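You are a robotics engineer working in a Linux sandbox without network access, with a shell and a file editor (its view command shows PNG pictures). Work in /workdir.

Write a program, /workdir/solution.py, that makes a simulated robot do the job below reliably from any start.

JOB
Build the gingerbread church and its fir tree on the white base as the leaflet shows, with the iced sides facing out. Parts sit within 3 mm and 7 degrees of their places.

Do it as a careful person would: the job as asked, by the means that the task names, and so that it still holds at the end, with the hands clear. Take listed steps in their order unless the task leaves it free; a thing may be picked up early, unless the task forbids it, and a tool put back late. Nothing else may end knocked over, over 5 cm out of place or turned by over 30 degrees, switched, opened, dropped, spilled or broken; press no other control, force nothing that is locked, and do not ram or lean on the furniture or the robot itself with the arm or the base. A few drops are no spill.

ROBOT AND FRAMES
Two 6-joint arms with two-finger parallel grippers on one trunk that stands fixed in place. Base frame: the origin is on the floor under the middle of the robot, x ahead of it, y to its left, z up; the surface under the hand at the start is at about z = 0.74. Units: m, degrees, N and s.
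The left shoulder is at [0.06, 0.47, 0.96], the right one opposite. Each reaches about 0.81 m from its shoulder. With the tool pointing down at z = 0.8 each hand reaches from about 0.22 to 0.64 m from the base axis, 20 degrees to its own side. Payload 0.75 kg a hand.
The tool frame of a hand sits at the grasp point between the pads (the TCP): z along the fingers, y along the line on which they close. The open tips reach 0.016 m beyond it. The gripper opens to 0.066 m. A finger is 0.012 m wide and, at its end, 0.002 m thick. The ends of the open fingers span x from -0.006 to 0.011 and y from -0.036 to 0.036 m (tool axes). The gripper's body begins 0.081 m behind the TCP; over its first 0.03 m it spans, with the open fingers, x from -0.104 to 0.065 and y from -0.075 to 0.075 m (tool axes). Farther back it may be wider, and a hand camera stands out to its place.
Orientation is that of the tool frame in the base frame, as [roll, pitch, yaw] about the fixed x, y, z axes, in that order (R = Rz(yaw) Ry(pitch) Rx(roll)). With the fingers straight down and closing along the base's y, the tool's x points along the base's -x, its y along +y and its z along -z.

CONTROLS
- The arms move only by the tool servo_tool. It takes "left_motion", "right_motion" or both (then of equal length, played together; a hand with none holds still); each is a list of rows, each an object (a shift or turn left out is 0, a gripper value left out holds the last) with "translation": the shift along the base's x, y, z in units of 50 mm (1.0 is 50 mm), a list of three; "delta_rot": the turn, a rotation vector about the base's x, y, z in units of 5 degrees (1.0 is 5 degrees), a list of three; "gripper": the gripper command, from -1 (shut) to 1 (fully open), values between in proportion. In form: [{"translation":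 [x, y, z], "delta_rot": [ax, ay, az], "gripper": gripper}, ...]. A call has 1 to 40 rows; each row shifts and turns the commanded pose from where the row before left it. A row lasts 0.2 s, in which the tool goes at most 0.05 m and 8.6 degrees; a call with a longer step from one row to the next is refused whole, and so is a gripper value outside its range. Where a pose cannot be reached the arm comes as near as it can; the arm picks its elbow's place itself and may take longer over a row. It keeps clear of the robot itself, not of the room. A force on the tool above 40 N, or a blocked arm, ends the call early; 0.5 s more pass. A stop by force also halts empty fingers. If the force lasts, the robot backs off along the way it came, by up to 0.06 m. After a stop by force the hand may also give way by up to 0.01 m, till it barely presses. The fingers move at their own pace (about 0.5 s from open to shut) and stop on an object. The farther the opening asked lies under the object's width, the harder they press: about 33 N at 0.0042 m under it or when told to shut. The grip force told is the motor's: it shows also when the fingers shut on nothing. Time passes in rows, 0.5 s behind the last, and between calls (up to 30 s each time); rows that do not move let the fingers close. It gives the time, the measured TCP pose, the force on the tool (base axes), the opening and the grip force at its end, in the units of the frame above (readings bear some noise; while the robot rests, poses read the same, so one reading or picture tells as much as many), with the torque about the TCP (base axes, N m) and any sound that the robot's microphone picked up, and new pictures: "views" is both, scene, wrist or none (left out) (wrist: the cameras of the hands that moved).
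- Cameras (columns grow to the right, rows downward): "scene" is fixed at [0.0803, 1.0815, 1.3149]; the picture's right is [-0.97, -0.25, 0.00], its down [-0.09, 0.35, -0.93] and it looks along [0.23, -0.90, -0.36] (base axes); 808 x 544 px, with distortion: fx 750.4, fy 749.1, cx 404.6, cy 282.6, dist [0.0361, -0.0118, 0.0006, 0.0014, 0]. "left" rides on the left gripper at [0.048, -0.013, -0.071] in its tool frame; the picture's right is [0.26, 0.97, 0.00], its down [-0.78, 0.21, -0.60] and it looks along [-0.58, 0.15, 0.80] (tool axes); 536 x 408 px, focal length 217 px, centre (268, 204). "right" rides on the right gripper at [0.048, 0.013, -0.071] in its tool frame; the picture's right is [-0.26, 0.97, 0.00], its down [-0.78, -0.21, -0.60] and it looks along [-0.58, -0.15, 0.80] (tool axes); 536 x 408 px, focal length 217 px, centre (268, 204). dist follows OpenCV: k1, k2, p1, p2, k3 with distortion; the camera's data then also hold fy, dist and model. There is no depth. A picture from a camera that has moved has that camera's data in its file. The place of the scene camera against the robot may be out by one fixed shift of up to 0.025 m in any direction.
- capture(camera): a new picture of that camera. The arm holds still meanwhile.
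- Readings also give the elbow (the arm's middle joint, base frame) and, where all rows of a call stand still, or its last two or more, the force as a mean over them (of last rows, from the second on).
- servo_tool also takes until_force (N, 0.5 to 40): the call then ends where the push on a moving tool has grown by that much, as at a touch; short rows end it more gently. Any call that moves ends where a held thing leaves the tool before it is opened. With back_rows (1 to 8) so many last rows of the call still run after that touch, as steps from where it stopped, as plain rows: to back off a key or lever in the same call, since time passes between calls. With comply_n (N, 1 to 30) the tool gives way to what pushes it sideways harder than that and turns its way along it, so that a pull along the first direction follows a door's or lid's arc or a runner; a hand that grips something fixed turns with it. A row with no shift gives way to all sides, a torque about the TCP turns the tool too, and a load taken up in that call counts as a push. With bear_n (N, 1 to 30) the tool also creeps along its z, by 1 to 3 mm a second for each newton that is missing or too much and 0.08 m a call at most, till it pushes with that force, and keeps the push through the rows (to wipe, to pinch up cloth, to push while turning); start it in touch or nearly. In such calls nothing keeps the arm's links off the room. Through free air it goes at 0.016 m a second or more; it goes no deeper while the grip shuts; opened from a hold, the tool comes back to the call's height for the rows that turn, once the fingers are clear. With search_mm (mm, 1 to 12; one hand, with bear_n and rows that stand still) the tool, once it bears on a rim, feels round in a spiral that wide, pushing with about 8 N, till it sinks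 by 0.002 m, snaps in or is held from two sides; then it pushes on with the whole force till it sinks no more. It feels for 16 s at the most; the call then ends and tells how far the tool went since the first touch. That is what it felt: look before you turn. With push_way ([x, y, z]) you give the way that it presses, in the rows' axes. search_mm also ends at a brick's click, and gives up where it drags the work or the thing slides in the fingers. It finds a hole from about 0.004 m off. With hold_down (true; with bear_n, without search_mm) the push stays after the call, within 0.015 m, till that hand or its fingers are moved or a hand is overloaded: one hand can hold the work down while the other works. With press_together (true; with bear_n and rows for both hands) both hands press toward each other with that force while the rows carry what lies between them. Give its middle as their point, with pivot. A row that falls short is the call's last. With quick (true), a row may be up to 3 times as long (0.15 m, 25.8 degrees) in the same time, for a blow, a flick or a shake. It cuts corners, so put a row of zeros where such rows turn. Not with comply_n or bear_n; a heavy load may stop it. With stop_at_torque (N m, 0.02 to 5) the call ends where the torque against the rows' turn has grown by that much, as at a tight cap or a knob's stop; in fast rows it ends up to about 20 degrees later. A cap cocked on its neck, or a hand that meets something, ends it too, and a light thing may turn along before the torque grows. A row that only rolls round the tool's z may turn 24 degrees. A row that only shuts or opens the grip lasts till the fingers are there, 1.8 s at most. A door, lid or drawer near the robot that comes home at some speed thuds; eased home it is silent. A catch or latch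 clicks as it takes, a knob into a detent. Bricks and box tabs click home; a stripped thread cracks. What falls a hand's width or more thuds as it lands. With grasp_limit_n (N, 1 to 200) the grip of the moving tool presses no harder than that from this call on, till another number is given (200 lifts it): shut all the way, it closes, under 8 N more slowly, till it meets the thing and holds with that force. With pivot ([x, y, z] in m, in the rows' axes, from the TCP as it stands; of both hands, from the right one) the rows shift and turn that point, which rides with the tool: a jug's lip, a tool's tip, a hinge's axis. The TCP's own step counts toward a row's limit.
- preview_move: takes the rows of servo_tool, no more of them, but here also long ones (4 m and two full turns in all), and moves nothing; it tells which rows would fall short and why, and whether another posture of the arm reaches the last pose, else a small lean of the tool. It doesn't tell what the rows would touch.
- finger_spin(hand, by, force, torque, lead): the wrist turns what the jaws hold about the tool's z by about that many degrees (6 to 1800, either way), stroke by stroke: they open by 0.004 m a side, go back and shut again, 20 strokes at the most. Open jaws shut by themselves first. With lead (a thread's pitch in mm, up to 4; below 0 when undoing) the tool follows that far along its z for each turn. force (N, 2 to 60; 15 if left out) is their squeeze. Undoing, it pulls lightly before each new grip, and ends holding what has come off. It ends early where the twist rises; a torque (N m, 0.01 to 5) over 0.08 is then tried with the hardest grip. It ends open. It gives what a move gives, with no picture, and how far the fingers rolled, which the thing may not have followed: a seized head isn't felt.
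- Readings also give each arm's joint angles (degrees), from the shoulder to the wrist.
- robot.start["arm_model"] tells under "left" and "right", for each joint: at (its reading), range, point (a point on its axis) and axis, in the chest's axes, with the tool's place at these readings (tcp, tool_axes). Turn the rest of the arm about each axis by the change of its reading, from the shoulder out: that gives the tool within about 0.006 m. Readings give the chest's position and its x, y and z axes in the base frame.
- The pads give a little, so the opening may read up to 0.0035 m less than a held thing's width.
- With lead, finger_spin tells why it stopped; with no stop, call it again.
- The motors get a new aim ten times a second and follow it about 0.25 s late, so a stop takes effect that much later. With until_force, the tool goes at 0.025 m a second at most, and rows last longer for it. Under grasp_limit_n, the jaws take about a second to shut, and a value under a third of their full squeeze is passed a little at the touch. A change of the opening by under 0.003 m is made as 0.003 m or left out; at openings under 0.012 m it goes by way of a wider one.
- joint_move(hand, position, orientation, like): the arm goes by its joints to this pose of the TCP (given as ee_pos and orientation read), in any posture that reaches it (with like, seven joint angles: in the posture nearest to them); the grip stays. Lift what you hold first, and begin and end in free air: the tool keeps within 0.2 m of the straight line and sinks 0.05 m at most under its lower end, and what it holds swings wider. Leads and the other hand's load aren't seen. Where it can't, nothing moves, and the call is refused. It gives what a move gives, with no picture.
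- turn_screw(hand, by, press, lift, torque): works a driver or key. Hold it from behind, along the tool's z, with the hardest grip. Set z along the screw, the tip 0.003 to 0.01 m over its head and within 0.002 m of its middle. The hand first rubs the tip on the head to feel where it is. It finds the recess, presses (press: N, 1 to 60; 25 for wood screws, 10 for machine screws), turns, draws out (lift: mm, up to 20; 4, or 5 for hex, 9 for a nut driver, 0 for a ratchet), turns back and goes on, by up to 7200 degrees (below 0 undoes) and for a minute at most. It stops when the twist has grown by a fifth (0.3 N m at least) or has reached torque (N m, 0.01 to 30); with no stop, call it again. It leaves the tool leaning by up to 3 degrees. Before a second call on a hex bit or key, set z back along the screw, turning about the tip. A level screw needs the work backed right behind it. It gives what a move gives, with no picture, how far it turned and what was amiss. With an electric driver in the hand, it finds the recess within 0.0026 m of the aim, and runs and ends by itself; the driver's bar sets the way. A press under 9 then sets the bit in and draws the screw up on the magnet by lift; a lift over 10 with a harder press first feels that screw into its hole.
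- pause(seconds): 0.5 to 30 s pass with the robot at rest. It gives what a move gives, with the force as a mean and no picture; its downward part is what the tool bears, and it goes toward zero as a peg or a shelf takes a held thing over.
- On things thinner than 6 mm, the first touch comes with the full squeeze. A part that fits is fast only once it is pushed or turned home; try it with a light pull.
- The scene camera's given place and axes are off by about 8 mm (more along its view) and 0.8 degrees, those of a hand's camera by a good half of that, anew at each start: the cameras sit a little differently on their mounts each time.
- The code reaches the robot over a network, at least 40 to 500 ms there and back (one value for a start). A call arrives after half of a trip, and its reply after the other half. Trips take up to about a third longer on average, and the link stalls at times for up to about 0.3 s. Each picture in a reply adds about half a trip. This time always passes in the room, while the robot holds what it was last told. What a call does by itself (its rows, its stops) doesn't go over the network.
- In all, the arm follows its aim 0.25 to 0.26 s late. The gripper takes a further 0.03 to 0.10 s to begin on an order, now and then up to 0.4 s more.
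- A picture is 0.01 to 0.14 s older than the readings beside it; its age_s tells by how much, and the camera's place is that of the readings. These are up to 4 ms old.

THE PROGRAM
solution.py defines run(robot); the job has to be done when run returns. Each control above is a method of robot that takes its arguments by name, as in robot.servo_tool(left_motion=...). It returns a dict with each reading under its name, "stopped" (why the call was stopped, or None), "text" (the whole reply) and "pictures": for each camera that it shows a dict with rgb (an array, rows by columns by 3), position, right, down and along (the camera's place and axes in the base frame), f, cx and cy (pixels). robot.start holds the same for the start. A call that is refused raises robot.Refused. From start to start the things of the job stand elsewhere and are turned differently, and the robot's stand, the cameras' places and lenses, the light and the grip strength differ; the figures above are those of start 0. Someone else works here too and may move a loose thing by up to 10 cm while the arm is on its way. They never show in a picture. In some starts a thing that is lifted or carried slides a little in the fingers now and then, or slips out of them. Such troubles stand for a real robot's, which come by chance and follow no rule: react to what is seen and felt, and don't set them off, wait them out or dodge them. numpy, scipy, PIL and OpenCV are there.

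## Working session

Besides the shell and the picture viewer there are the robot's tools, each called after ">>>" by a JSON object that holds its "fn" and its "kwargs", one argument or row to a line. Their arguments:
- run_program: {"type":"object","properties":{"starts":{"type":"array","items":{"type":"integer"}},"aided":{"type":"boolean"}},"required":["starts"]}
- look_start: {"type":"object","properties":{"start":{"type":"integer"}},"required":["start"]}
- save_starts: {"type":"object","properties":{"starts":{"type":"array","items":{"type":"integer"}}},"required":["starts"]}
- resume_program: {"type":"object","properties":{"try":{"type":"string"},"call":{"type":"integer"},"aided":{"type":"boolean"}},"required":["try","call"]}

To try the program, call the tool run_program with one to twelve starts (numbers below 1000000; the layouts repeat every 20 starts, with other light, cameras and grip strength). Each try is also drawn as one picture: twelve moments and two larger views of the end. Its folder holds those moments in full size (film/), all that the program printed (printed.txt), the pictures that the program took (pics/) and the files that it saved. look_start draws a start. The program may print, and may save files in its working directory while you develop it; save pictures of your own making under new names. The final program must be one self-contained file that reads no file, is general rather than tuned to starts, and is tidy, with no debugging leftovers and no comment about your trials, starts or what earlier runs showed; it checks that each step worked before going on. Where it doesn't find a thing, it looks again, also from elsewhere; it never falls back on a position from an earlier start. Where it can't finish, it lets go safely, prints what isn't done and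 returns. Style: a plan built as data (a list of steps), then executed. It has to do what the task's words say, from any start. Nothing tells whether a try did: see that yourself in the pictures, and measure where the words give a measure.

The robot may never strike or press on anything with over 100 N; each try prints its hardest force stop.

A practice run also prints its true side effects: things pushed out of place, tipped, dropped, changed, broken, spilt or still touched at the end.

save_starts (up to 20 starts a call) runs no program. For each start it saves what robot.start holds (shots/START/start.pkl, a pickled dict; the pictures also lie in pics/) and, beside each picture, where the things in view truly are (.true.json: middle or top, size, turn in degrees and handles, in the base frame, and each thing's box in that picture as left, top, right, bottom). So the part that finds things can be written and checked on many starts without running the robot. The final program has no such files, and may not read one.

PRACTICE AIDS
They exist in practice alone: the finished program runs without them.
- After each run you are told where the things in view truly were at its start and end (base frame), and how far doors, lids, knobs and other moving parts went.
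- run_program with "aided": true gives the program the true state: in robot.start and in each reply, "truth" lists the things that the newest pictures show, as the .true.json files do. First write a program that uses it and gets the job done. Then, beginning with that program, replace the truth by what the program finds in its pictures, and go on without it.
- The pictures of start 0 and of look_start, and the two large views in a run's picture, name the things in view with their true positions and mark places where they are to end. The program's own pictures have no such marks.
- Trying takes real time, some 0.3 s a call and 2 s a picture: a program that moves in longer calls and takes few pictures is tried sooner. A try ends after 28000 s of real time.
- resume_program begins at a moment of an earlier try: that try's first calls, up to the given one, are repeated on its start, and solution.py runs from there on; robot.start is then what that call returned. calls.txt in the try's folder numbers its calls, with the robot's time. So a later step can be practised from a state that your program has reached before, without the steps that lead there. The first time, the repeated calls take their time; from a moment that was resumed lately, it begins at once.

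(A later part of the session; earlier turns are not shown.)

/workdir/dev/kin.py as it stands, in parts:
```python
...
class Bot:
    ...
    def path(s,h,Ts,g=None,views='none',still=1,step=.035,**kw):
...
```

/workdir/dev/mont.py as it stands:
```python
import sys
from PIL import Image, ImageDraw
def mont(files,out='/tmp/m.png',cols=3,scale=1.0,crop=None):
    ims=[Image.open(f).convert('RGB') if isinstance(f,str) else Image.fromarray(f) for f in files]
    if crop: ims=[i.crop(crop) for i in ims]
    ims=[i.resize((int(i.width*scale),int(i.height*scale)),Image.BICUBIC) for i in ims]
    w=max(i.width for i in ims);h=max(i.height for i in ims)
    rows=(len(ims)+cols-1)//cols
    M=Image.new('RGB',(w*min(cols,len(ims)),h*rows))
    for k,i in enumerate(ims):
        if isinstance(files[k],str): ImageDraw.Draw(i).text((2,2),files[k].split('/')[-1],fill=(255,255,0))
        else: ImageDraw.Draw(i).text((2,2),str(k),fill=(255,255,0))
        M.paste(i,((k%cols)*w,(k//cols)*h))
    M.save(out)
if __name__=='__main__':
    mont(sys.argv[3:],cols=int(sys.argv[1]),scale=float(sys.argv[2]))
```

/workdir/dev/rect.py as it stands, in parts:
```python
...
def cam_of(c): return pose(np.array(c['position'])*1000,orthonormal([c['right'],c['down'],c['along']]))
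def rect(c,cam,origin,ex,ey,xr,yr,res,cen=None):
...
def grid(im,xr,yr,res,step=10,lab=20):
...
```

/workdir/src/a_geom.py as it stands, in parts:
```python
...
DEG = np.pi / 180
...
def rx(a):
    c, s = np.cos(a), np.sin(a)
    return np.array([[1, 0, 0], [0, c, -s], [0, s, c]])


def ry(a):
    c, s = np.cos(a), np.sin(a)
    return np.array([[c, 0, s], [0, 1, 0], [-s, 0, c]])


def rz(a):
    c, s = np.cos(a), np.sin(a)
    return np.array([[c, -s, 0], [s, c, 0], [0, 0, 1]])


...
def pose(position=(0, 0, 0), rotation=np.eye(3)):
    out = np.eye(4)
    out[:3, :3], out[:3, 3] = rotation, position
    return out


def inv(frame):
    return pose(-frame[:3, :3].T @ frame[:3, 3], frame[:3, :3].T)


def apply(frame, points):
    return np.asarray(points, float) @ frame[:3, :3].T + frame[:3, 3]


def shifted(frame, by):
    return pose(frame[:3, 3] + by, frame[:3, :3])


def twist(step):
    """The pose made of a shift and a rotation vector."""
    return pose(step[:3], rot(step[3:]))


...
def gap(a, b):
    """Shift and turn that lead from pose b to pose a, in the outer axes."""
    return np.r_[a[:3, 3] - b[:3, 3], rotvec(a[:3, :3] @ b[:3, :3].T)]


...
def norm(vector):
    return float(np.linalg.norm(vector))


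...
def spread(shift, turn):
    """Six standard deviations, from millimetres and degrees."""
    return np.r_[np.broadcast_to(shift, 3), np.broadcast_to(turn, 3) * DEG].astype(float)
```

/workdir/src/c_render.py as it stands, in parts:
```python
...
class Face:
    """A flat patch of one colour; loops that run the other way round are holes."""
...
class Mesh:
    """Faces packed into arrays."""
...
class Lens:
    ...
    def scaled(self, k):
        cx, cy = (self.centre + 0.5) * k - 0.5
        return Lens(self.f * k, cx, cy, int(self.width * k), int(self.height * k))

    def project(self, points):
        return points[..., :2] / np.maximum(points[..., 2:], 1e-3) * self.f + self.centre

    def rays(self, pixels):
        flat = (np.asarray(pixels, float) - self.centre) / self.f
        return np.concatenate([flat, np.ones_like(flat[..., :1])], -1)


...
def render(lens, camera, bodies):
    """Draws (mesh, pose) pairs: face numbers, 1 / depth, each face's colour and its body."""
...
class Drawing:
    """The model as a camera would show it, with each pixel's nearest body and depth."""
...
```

View /tmp/m.png

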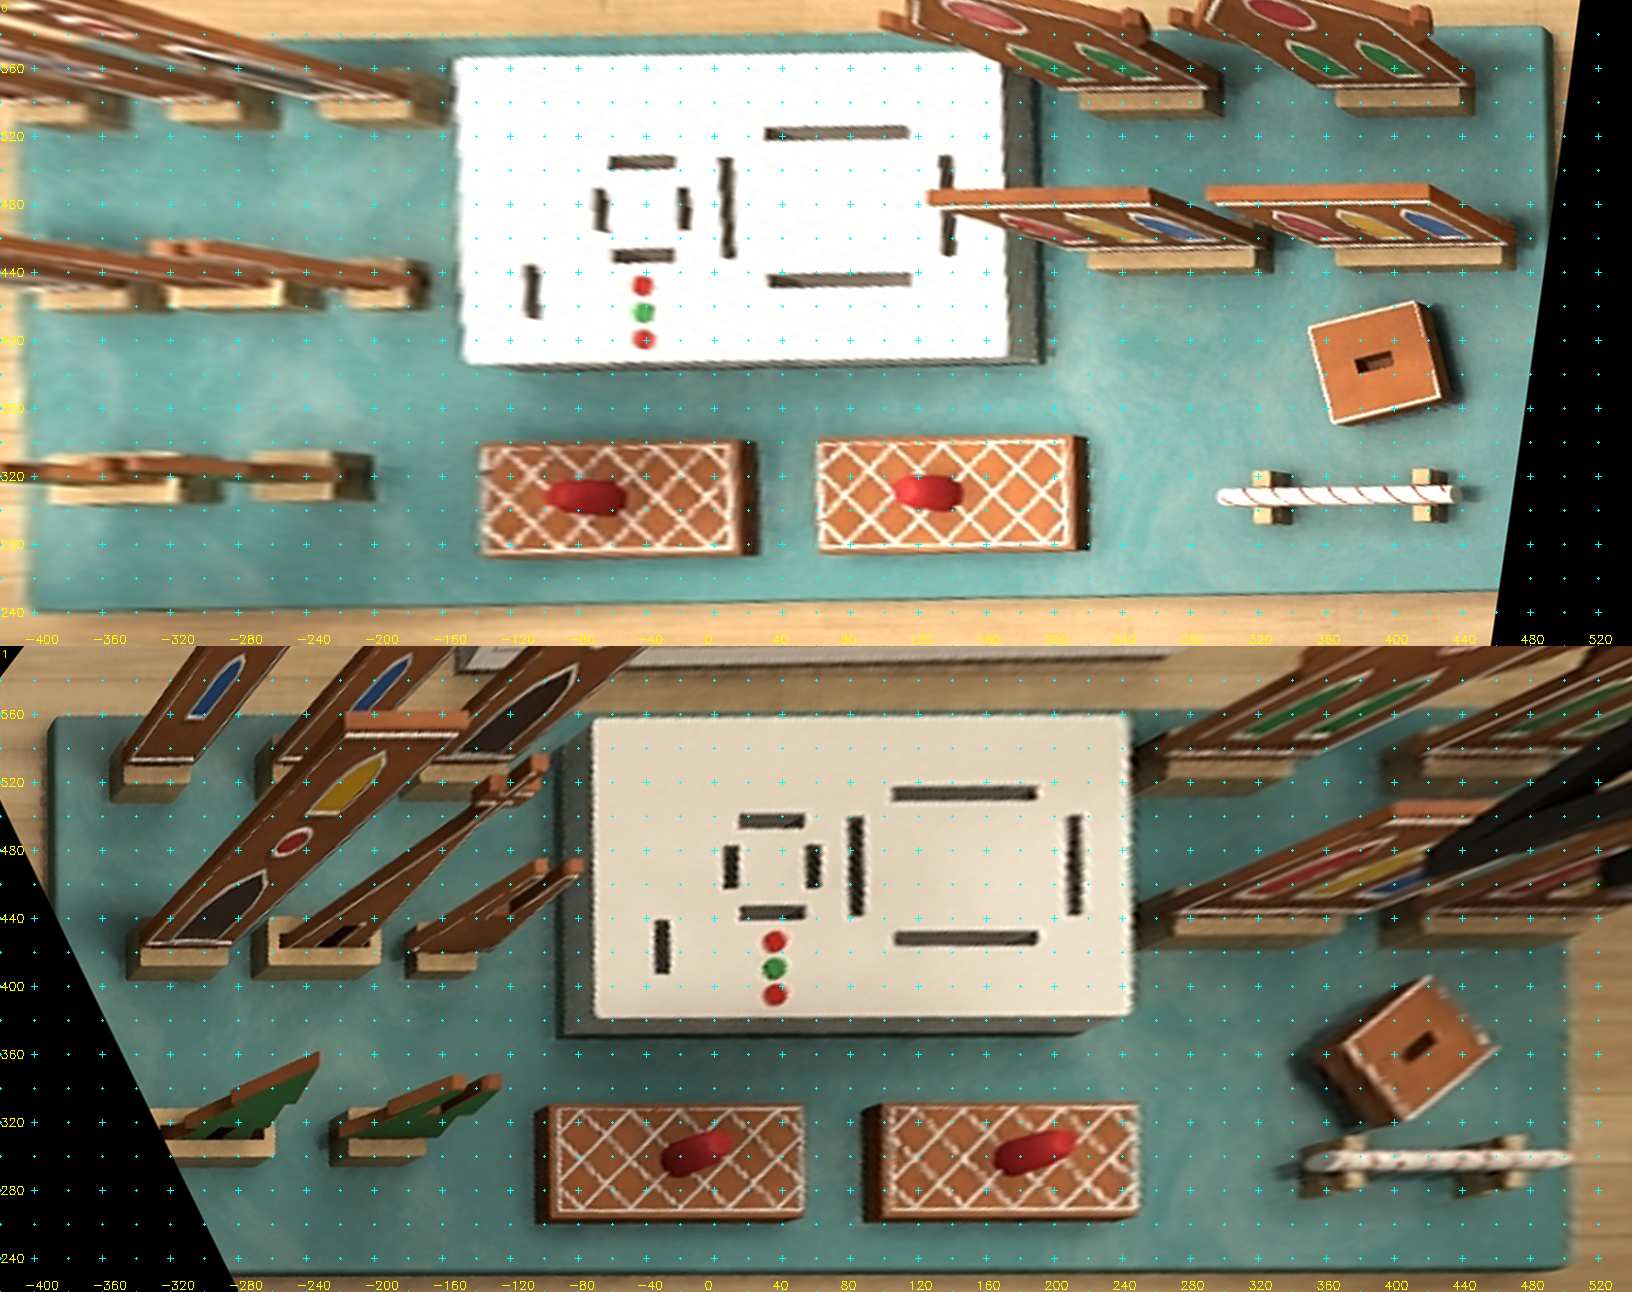

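```bash
cd /workdir; cat > src/d_match.py <<'EOF'
from c_render import *  # DEV

# ---------------------------------------------------------------- fitting the model to a picture

CONTRASTS = np.array([[0.3, 0.55, 0.15], [1.3, -1.1, -0.2], [-0.3, -0.5, 0.8]], np.float32)
STEP = 0.5  # pixels between the samples of a profile across an edge
HALF = 6  # samples on either side of the edge


def hue(rgb):
    """Colour without brightness."""
    log = np.log(np.maximum(rgb, 0) + 12.0)
    return np.stack([log[..., 0] - log[..., 1], log[..., 2] - log[..., 1]], -1)


def edge_points(rgb, usable, most):
    """Pixels on the edges of a drawing, with the direction across each."""
    contrast = rgb @ CONTRASTS.T
    gx, gy = (cv2.Scharr(contrast, -1, *d, scale=1 / 32) for d in ((1, 0), (0, 1)))
    xx, yy, xy = (np.einsum("ijk,ijk->ij", a, b) for a, b in ((gx, gx), (gy, gy), (gx, gy)))
    power = xx + yy
    v, u = np.nonzero((power > 50) & usable)
    xx, yy, xy = (cv2.GaussianBlur(m, (5, 5), 1.0)[v, u] for m in (xx, yy, xy))
    angle = 0.5 * np.arctan2(2 * xy, xx - yy)
    across = np.c_[np.cos(angle), np.sin(angle)]
    du, dv = np.rint(across).astype(int).T
    keep = (power[v, u] >= power[v + dv, u + du]) & (power[v, u] > power[v - dv, u - du])
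    keep = np.nonzero(keep & (np.hypot(xx - yy, 2 * xy) > 0.6 * (xx + yy)))[0]
    keep = np.random.default_rng(0).permutation(keep)[:most]
    return np.c_[u, v][keep], across[keep]


def profiles(image, pixels, across, half):
    at = pixels[:, None] + (np.arange(-half, half + 1) * STEP)[:, None] * across[:, None]
    return cv2.remap(image, at.astype(np.float32), None, cv2.INTER_CUBIC, borderMode=cv2.BORDER_REPLICATE)


def slide(drawn, seen, reach):
    """Where along each seen profile the drawn one fits best (pixels), and how well (up to 1)."""
    window = np.exp(-0.5 * ((np.arange(2 * HALF) - HALF + 0.5) / 3.6) ** 2).astype(np.float32)
    want, have = (np.diff(p @ CONTRASTS.T, axis=1) for p in (drawn, seen))
    weighted = want * window[:, None]
    own = (weighted * want).sum((1, 2))[:, None]
    count = 2 * reach + 1
    power = (have * have).sum(2)
    cross = np.stack([np.einsum("ijk,ijk->i", weighted, have[:, k:k + 2 * HALF]) for k in range(count)], 1)
    other = np.stack([power[:, k:k + 2 * HALF] @ window for k in range(count)], 1)
    likeness = cross / np.sqrt(own * (other + 0.04 * own) + 1e-6)
    want_hue, have_hue = hue(drawn), hue(seen)
    wrong = sum(np.linalg.norm(have_hue[:, k:k + count] - want_hue[:, k, None], axis=2) for k in (2, 2 * HALF - 2))
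    score = likeness - 0.6 * np.maximum(wrong - 0.3, 0)
    best = np.argmax(score - 0.12 * np.linspace(-1, 1, count) ** 2, 1)
    rows, inner = np.arange(len(best)), np.clip(best, 1, count - 2)
    before, here, after = (likeness[rows, inner + k] for k in (-1, 0, 1))
    fine = np.clip(0.5 * (after - before) / np.maximum(2 * here - before - after, 1e-3), -1, 1)
    return (inner + fine - reach) * STEP, np.where(best == inner, score[rows, best], 0)


class Matches:
    """Edge points of the model (in their body's frame) and the line in the picture where each lies."""

    def __init__(self, rgb, hidden, lens, camera, bodies, reach, scale=1.0, fineness=2, most=4000):
        small = lens.scaled(scale)
        size = (small.width, small.height)
        rgb = cv2.resize(rgb.astype(np.float32), size, interpolation=cv2.INTER_AREA)
        hidden = cv2.resize(hidden.astype(np.float32), size, interpolation=cv2.INTER_AREA) > 0
        drawing = Drawing(small, camera, bodies, fineness)
        drawn = cv2.GaussianBlur(drawing.rgb, (5, 5), 0.65)
        if scale < 1:
            rgb = cv2.GaussianBlur(rgb, (5, 5), 0.55)
        known = ((drawing.owner >= 0) & ~hidden).astype(np.uint8)
        usable = cv2.erode(known, np.ones((5, 5), np.uint8), borderValue=0) > 0
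        pixels, across = edge_points(drawn, usable, most)
        if len(pixels) < 20:
            pixels, across, usable = np.full((1, 2), 3), np.array([[1.0, 0.0]]), np.ones_like(usable)
        ratio = (rgb[usable][::7] + 2) / (drawn[usable][::7] + 2)
        rgb = rgb / (np.median(ratio / ratio[:, 1:2], 0) * np.median(ratio[:, 1]))
        steps = int(reach / STEP)
        offset, self.score = slide(profiles(drawn, pixels, across, HALF),
                                   profiles(rgb, pixels, across, HALF + steps), steps)
        beside = np.rint(pixels[:, None] + np.array([0, -1, 1, -1.8, 1.8])[:, None] * across[:, None]).astype(int)
        near = drawing.nearness[beside[..., 1], beside[..., 0]]
        u, v = beside[np.arange(len(beside)), np.argmax(near * [1, 0.997, 0.997, 0.985, 0.985], 1)].T
        self.body = np.maximum(drawing.owner[v, u], 0)
        world = apply(camera, small.rays(pixels) / np.maximum(drawing.nearness[v, u], 1e-4)[:, None])
        back = np.array([inv(place) for _, place in bodies])[self.body]
        self.points = np.einsum("nij,nj->ni", back[:, :3, :3], world) + back[:, :3, 3]
        self.seen = (pixels + offset[:, None] * across + 0.5) / scale - 0.5
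        self.across = across
        self.miss = offset / scale
EOF
cat > dev/pmodel.py <<'EOF'
import sys; sys.path[:0]=['/workdir/src','/workdir/dev']
from d_match import *
import json,os
BROWN=(150,85,45);WHITE=(215,213,205);TEAL=(75,125,125);WOOD=(180,155,112);RED=(175,30,35);GREEN=(40,115,50);YELLOW=(190,150,20);BLUE=(40,85,160);CHOC=(58,42,38);GREY=(130,128,122);DARKWOOD=(80,62,40)
P=dict(matx0=235,matx1=565,maty0=-510,maty1=390,math=8,bx=468,by=-70,bl=154,bw=87.5,bh=14,sd=10,sw=8,
 treex=-115,treey=-47,treel=31,towx=-51.5,towdx=23.7,towdy=26.5,narl=25,widl=37,navx=59,navdx=62.5,navdy=42,gabl=57,lonl=81,
 dot0=-43.5,dotd=15.5,dotr=6.5,t=7,hh=9,hw=12.5,hl=8,tab=10,ins=2.2,bead=1.8,beadh=.9,lonw=56,lonh=70,narw=21,widw=27,towh=127,
 rl=73,rw=33,rt=7)
if os.path.exists('/workdir/dev/P.json'): P.update(json.load(open('/workdir/dev/P.json')))
def rectangle(x,y,w,h): return np.array([[-w,-h],[w,-h],[w,h],[-w,h]])/2+[x,y]
def circle(x,y,r,n=16):
    a=np.arange(n)*2*np.pi/n; return np.c_[np.cos(a),np.sin(a)]*r+[x,y]
def mirrored(half):
    half=np.array(half,float); return np.vstack([half,(half[half[:,0]>0]*[-1,1])[::-1]])
def lifted(loop,z): return np.c_[loop,np.full(len(loop),z)]
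def band(lower,upper,colour):
    return [Face([[a,b,c,d]],colour) for a,b,c,d in zip(lower,np.roll(lower,-1,0),np.roll(upper,-1,0),upper)]
def slab(outline,z0,z1,colour,pockets=(),floor=0,inside=None,side=None):
    faces=[Face([lifted(outline,z1)]+[lifted(p[::-1],z1) for p in pockets],colour),Face([lifted(outline[::-1],z0)],colour)]
    faces+=band(lifted(outline,z0),lifted(outline,z1),side or colour)
    for p in pockets: faces+=band(lifted(p[::-1],floor),lifted(p[::-1],z1),inside)+[Face([lifted(p,floor)],inside)]
    return faces
def inset(loop,by):
    d=np.roll(loop,-1,0)-loop; d/=np.linalg.norm(d,axis=1)[:,None]; n=np.c_[-d[:,1],d[:,0]]; m=np.roll(n,1,0)
    return loop+by*(n+m)/np.maximum(1+(n*m).sum(1),.4)[:,None]
def piping(loop,z,p):
    w=p['bead']/2
    return band(lifted(inset(loop,-w),z),lifted(loop,z+p['beadh']),WHITE)+band(lifted(loop,z+p['beadh']),lifted(inset(loop,w),z),WHITE)
def moved(faces,T): return [Face([apply(T,l) for l in f.loops],f.colour,T[:3,:3]@f.normal) for f in faces]
STAND=pose(rotation=rx(np.pi/2))
def plate(p,outline,lines=(),patches=(),both=False):
    t=p['t']/2
    icing=[f for l in lines for f in piping(l,t,p)]+[Face([lifted(l,t+.3)],c) for l,c in patches]
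    return moved(slab(outline,-t,t,BROWN)+icing+(moved(icing,pose(rotation=ry(np.pi))) if both else []),STAND)
def holder(p,l,h=None): return slab(rectangle(0,0,l+2*p['hl'],2*p['hw']),0,h or p['hh'],WOOD,[rectangle(0,0,l,p['sw'])],.1,DARKWOOD,side=(125,115,80))
def base(p):
    s=p['sw']; h=p['bh']
    slots=[rectangle(p['treex'],p['treey'],s,p['treel'])]
    for k in (-1,1):
        slots+=[rectangle(p['towx']+k*p['towdx'],0,s,p['narl']),rectangle(p['towx'],k*p['towdy'],p['widl'],s),rectangle(p['navx']+k*p['navdx'],0,s,p['gabl']),rectangle(p['navx'],k*p['navdy'],p['lonl'],s)]
    return slab(rectangle(0,p.get('bcy',0),2*p['bl'],2*p['bw']),0,h,WHITE,slots,h-p['sd'],GREY,side=(150,160,155))+[Face([lifted(circle(p['towx'],p['dot0']-k*p['dotd'],p['dotr']),h+.5)],c) for k,c in enumerate([RED,GREEN,RED])]
def wall(p,w,h,tab,windows=()):
    return plate(p,mirrored([(tab/2,0),(tab/2,p['tab']),(w,p['tab']),(w,h)]),[inset(mirrored([(w,p['tab']),(w,h)]),p['ins'])]+[l for l,_ in windows],windows)
def at(x,y,yaw=-90,z=750): return pose((x,y,z),rz(yaw*DEG))
def kit(p):
    K={}
    K['table']=(slab(rectangle(600,-50,790,1700),-40,-p['math'],WOOD),at(0,0,0))
    K['mat']=(slab(np.array([[p['matx0'],p['maty0']],[p['matx1'],p['maty0']],[p['matx1'],p['maty1']],[p['matx0'],p['maty1']]]),-p['math'],0,TEAL),at(0,0,0))
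    K['base']=(base(p),at(p['bx'],p['by']))
    for n,f,x,y,l in [('long',wall(p,p['lonw'],p['lonh'],80),440,-285,p['lonl']),('long2',wall(p,p['lonw'],p['lonh'],80),440,-425,p['lonl']),
        ('nar',wall(p,p['narw'],p['towh'],24),530,340,p['narl']),('nar2',wall(p,p['narw'],p['towh'],24),530,255,p['narl']),
        ('wid',wall(p,p['widw'],p['towh'],36),530,165,p['widl']),('wid2',wall(p,p['widw'],p['towh'],36),425,325,p['widl']),
        ('gab',plate(p,mirrored([(28,0),(28,10),(45,10),(45,70),(0,104)])),530,-270,p['gabl']),('gab2',plate(p,mirrored([(28,0),(28,10),(45,10),(45,70),(0,104)])),530,-415,p['gabl'])]:
        K[n]=(f,at(x,y)); K['h_'+n]=(holder(p,l),at(x,y))
    o=rectangle(0,0,2*p['rl'],2*p['rw'])
    r=slab(o,0,p['rt'],BROWN)+piping(inset(o,p['ins']),p['rt'],p)
    K['roof']=(r,at(300,-150));K['roof2']=(r,at(300,40))
    return {k:(Mesh(f),T) for k,(f,T) in K.items()}
EOF
cat > dev/boot.py <<'EOF'
from pmodel import *
from rect import cam_of,rect,grid
from mont import mont
import pickle,time
np.set_printoptions(precision=2,suppress=True,linewidth=200)
LENS=Lens(216.9,267.5,203.5,536,408)
def darkmask(rgb):
    g=cv2.GaussianBlur(rgb,(3,3),0).astype(int); top=np.percentile(g.max(2),90)
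    m=((g.max(2)<.3*top)&(g.max(2)-g.min(2)<16)).astype(np.uint8)
    m=cv2.morphologyEx(m,cv2.MORPH_OPEN,np.ones((5,5),np.uint8)); m[-3:]=1
    n,l=cv2.connectedComponents(m); m=(l==l[-1,0]).astype(np.uint8)
    return cv2.dilate(m,np.ones((7,7),np.uint8))>0
def camjac(lens,cam,W,m_across):
    X=apply(inv(cam),W); z=X[:,2]
    g=np.c_[m_across*lens.f/z[:,None],-(m_across*X[:,:2]).sum(1)*lens.f/z**2]
    return lens.project(X),g,-np.c_[g,np.cross(X,g)]
def solve(m,lens,cam,bodies,c0,c1):
    Ts=np.array([T for _,T in bodies])[m.body]; W=np.einsum('nij,nj->ni',Ts[:,:3,:3],m.points)+Ts[:,:3,3]
    for c in np.geomspace(c0,c1,8):
        uv,g,J=camjac(lens,cam,W,m.across); r=((m.seen-uv)*m.across).sum(1)
        w=np.clip((m.score-.55)/.3,0,1)/(1+(r/c)**2)**2
        cam=cam@twist(np.linalg.solve(J.T@(J*w[:,None])+np.diag(c*c*4/spread(15,4)**2),J.T@(w*r)))
    m.r=r;m.w=w;m.W=W
    return cam
def coarse(rgb,hid,lens,cam,bodies,R=10):
    s=lens.scaled(.25); d=Drawing(s,cam,bodies,2); size=(s.width,s.height)
    im=cv2.resize(rgb.astype(np.float32),size,interpolation=cv2.INTER_AREA); ok=cv2.resize(hid.astype(np.float32),size,interpolation=cv2.INTER_AREA)==0
    kn=d.owner>=0; u=ok&kn; ratio=(im[u]+2)/(d.rgb[u]+2); im=im/(np.median(ratio/ratio[:,1:2],0)*np.median(ratio[:,1]))
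    f=lambda x:np.dstack([hue(x),.4*np.log(x.mean(2)+12)])
    A=f(d.rgb);B=np.pad(f(im),((R,R),(R,R),(0,0)));ok=np.pad(ok,R);best=None
    for dv in range(2*R+1):
        for du in range(2*R+1):
            sl=(slice(dv,dv+s.height),slice(du,du+s.width)); k=ok[sl]&kn
            e=np.minimum(((A-B[sl])**2).sum(2),.15)[k].mean()
            if best is None or e<best[0]: best=(e,du-R,dv-R)
    return cam@twist(np.array([0,0,0,best[2]/s.f*.85,-best[1]/s.f*.8,0]))
def locate(rgb,cam,bodies,lens=LENS,hid=None,rough=True):
    if hid is None: hid=darkmask(rgb)
    if rough: cam=coarse(rgb,hid,lens,cam,bodies)
    for sc,reach,c0,c1,fi in ([(.25,4,12,4,3),(.5,5,8,2,2),(.5,4,5,1.5,2)] if rough else [])+[(1,4,3,.8,2),(1,2,1,.6,3)]:
        m=Matches(rgb,hid,lens,cam,bodies,reach,sc,fi); cam=solve(m,lens,cam,bodies,c0,c1)
    return cam,m
def overlay(rgb,lens,cam,bodies,k=2):
    fa,_,col,own=render(lens.scaled(k),cam,bodies); im=cv2.resize(rgb,None,fx=k,fy=k,interpolation=cv2.INTER_CUBIC)
    o=own[fa]; e=(o!=np.roll(o,1,0))|(o!=np.roll(o,1,1)); im[e]=(im[e]*.3+np.array([255,0,255])*.7).astype(np.uint8); return im
OFF={s:np.array(o+(0,))*50. for s,o in enumerate([(0,0),(-1,2),(0,2),(0,-1),(0,2),(1,1),(0,2),(0,2),(0,0),(0,0),(0,0),(0,2),(0,3),(1,-1),(-1,0),(0,0),(-1,1),(0,2),(-1,1),(1,1)])}
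if __name__=='__main__':
    B=list(kit(P).values()); V=[]
    L=pickle.load(open('/workdir/runs/004_start4/log.pkl','rb'))
    for i,r in enumerate(L):
        if i==0 or not r['pictures']: continue
        c=r['pictures'][r['hand']]; c0=shifted(cam_of(c),-OFF[4]); t=time.time()
        cam,m=locate(c['rgb'],c0,B); e=gap(cam,c0)
        print(i,r['hand'][0],e[:3],e[3:]/DEG,len(m.w),round((m.w>.3).mean(),2),round(time.time()-t,2))
        V.append(dict(c=c,cam=cam,i=i,run='004',start=4,hand=r['hand'],q=(m.w>.3).mean()))
    pickle.dump(V,open('/workdir/dev/V.pkl','wb'))
    mont([overlay(v['c']['rgb'],LENS,v['cam'],B,1)[:280] for v in V[::4]],cols=3)
EOF
cd dev; python3 boot.py
```

```text
3 l [ 4.71  7.01 10.31] [1.98 0.67 2.27] 4000 0.41 0.29
4 l [ 5.43 11.16  5.51] [ 0.57 -1.67  1.76] 2943 0.36 0.25
5 l [3.04 1.9  3.56] [1.81 1.92 2.74] 2104 0.37 0.22
6 l [ 11.16  15.25 -10.47] [-4.16  5.95  2.75] 1228 0.45 0.2
7 l [13.    5.88  7.6 ] [-1.2   4.14  0.22] 3861 0.3 0.27
8 l [11.66  7.89  9.06] [-0.59  4.22  0.71] 3540 0.35 0.25
9 l [ 3.74 10.94  7.06] [ 0.74 -0.12  1.11] 3060 0.33 0.24
10 l [12.09  8.96  6.8 ] [0.77 3.01 1.07] 4000 0.28 0.26
11 l [ 3.84 10.1  -4.69] [2.5  1.09 2.18] 3122 0.36 0.23
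12 l [ 3.68 -3.37 -2.52] [-1.06  3.1  -0.04] 2367 0.29 0.23
13 l [7.17 7.21 3.56] [-0.77  2.28  0.92] 4000 0.2 0.28
14 l [ 4.45 13.19  6.83] [1.65 0.67 2.46] 2963 0.59 0.25
15 l [3.57 5.62 0.11] [-1.98 -0.2  -1.04] 3886 0.5 0.25
16 l [ 6.69 -2.67  6.53] [-3.3   0.07 -0.89] 3528 0.35 0.26
17 l [ 8.94 -7.68  5.02] [-0.37  2.89 -0.84] 1921 0.54 0.24
18 l [ 24.4  -10.8    0.29] [-0.13  4.51 -0.99] 3820 0.3 0.26
19 l [ 9.1  -4.23 -0.2 ] [1.32 2.12 1.02] 2488 0.35 0.24
21 r [ 23.64 -18.19   5.25] [ 0.31  4.39 -6.85] 3878 0.25 0.28
22 r [ 9.37 -3.22  3.3 ] [ 0.1   4.97 -5.92] 3912 0.21 0.27
23 r [ 20.49  -4.36 -18.6 ] [-4.54  4.51 -8.52] 3221 0.18 0.25
24 r [ -1.01 -18.47   2.63] [ 3.05  2.97 -5.83] 3582 0.39 0.27
25 r [-1.88  8.34 -0.02] [ 4.77  0.61 -5.25] 2196 0.24 0.22
26 r [-8.76  0.41 -4.31] [ 4.08  0.21 -5.91] 2168 0.29 0.25
27 r [ 0.35 20.13 -6.63] [-5.22 -2.73 -4.84] 1924 0.37 0.22
28 r [-4.64 -0.24 -4.88] [-2.2   3.01 -5.87] 3922 0.24 0.27
29 r [-3.79  3.53 -1.56] [-0.56  2.34 -6.97] 3295 0.22 0.26
30 r [12.44 44.84 37.13] [ -4.72  11.46 -14.51] 3099 0.28 0.24
31 r [-5.21  3.93  9.93] [ 2.41  5.45 -6.49] 2695 0.36 0.25
32 r [3.57 6.29 7.01] [-1.54 -0.36 -6.44] 2202 0.25 0.22
33 r [-4.05 -0.25  1.81] [ 0.61  2.02 -6.86] 3863 0.19 0.29
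34 r [ -2.16 -18.05   8.1 ] [ 2.96  1.04 -2.17] 2471 0.25 0.25
35 r [-23.74   0.48   1.37] [-1.36 -2.43 -5.03] 1782 0.25 0.23
36 r [  2.25 -25.63   7.43] [ 0.    7.09 -6.53] 2686 0.25 0.27
37 r [ 4.8  11.17 12.33] [-2.1   1.88 -6.77] 4000 0.16 0.27
38 r [-5.69  5.18  1.73] [ 4.93  0.93 -4.79] 4000 0.31 0.27
39 r [ -3.41 -14.42  11.89] [-0.31  5.73 -5.76] 3561 0.21 0.26
```

View /tmp/m.png

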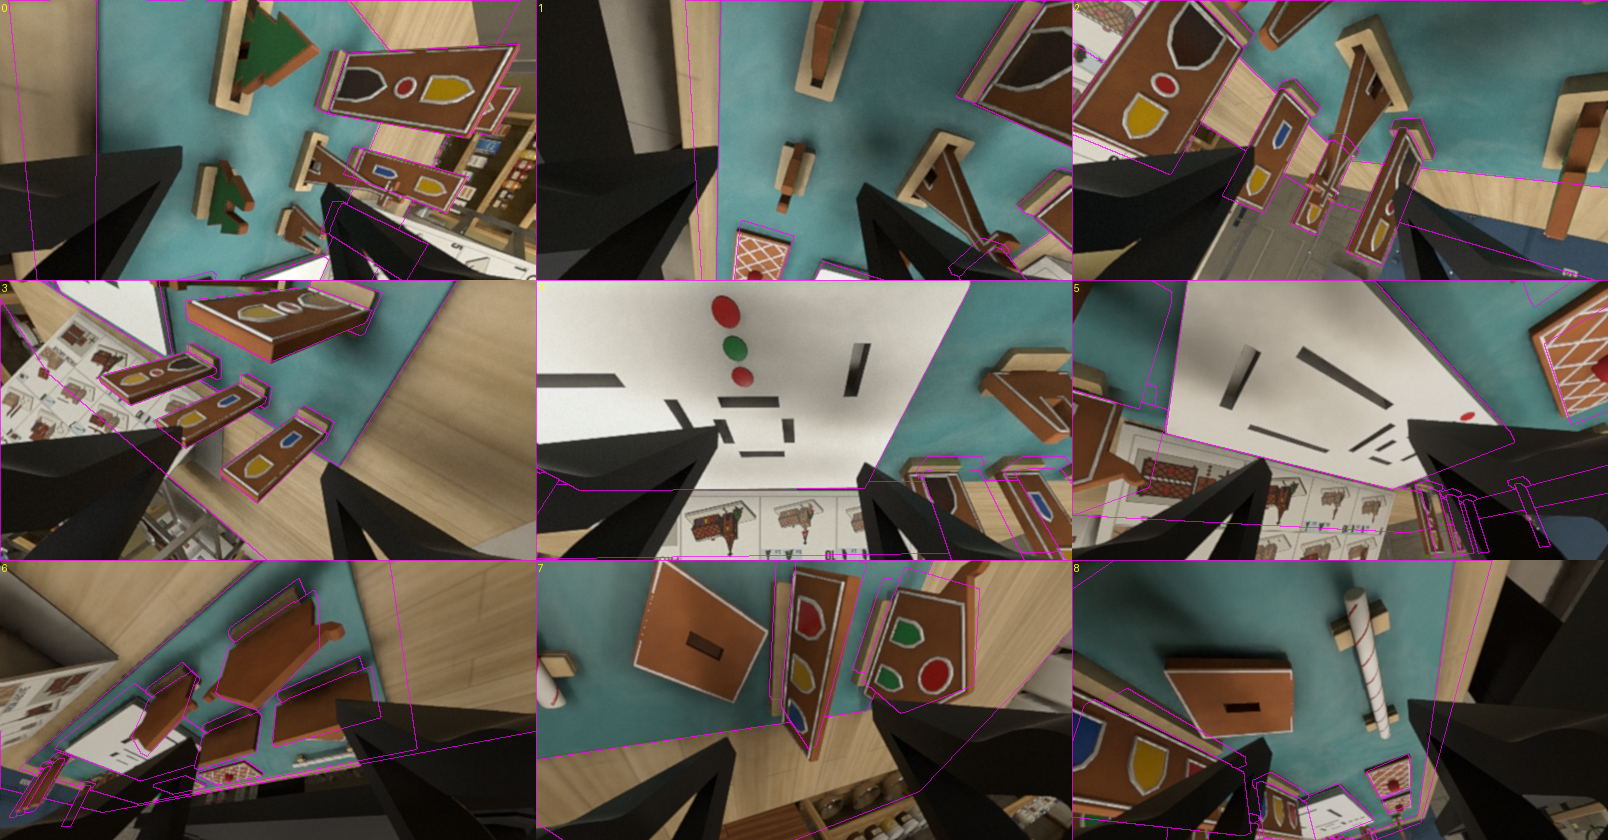

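```bash
cd /workdir/dev; cat > r1.py <<'EOF'
from boot import *
V={v['i']:v for v in pickle.load(open('V.pkl','rb')) if v['run']=='004'}
def R(i,x,y,w,h,res=5,back=False):
    v=V[i]; xr,yr=(-w,w),(-5,h)
    return grid(rect(v['c'],v['cam'],(x+(3.5 if back else -3.5),y,750),(0,-1,0),(0,0,1),xr,yr,res)*1.5,xr,yr,res)
def hs(a):
    H=max(x.shape[0] for x in a); return np.hstack([np.pad(x,((H-x.shape[0],0),(0,4),(0,0))) for x in a])
def vs(a):
    W=max(x.shape[1] for x in a); return np.vstack([np.pad(x,((0,4),(0,W-x.shape[1]),(0,0))) for x in a])
if __name__=='__main__':
  mont([vs([hs([R(25,530,-415,72,110),R(14,425,325,32,132),R(10,530,255,28,132),R(4,425,245,34,115)]),
   hs([R(32,440,-425,62,78),R(3,315,310,38,80),R(6,315,210,35,62,back=True),R(12,425,170,32,62,back=True)])])],cols=1)
EOF
python3 r1.py
```

```text
(no output)
```

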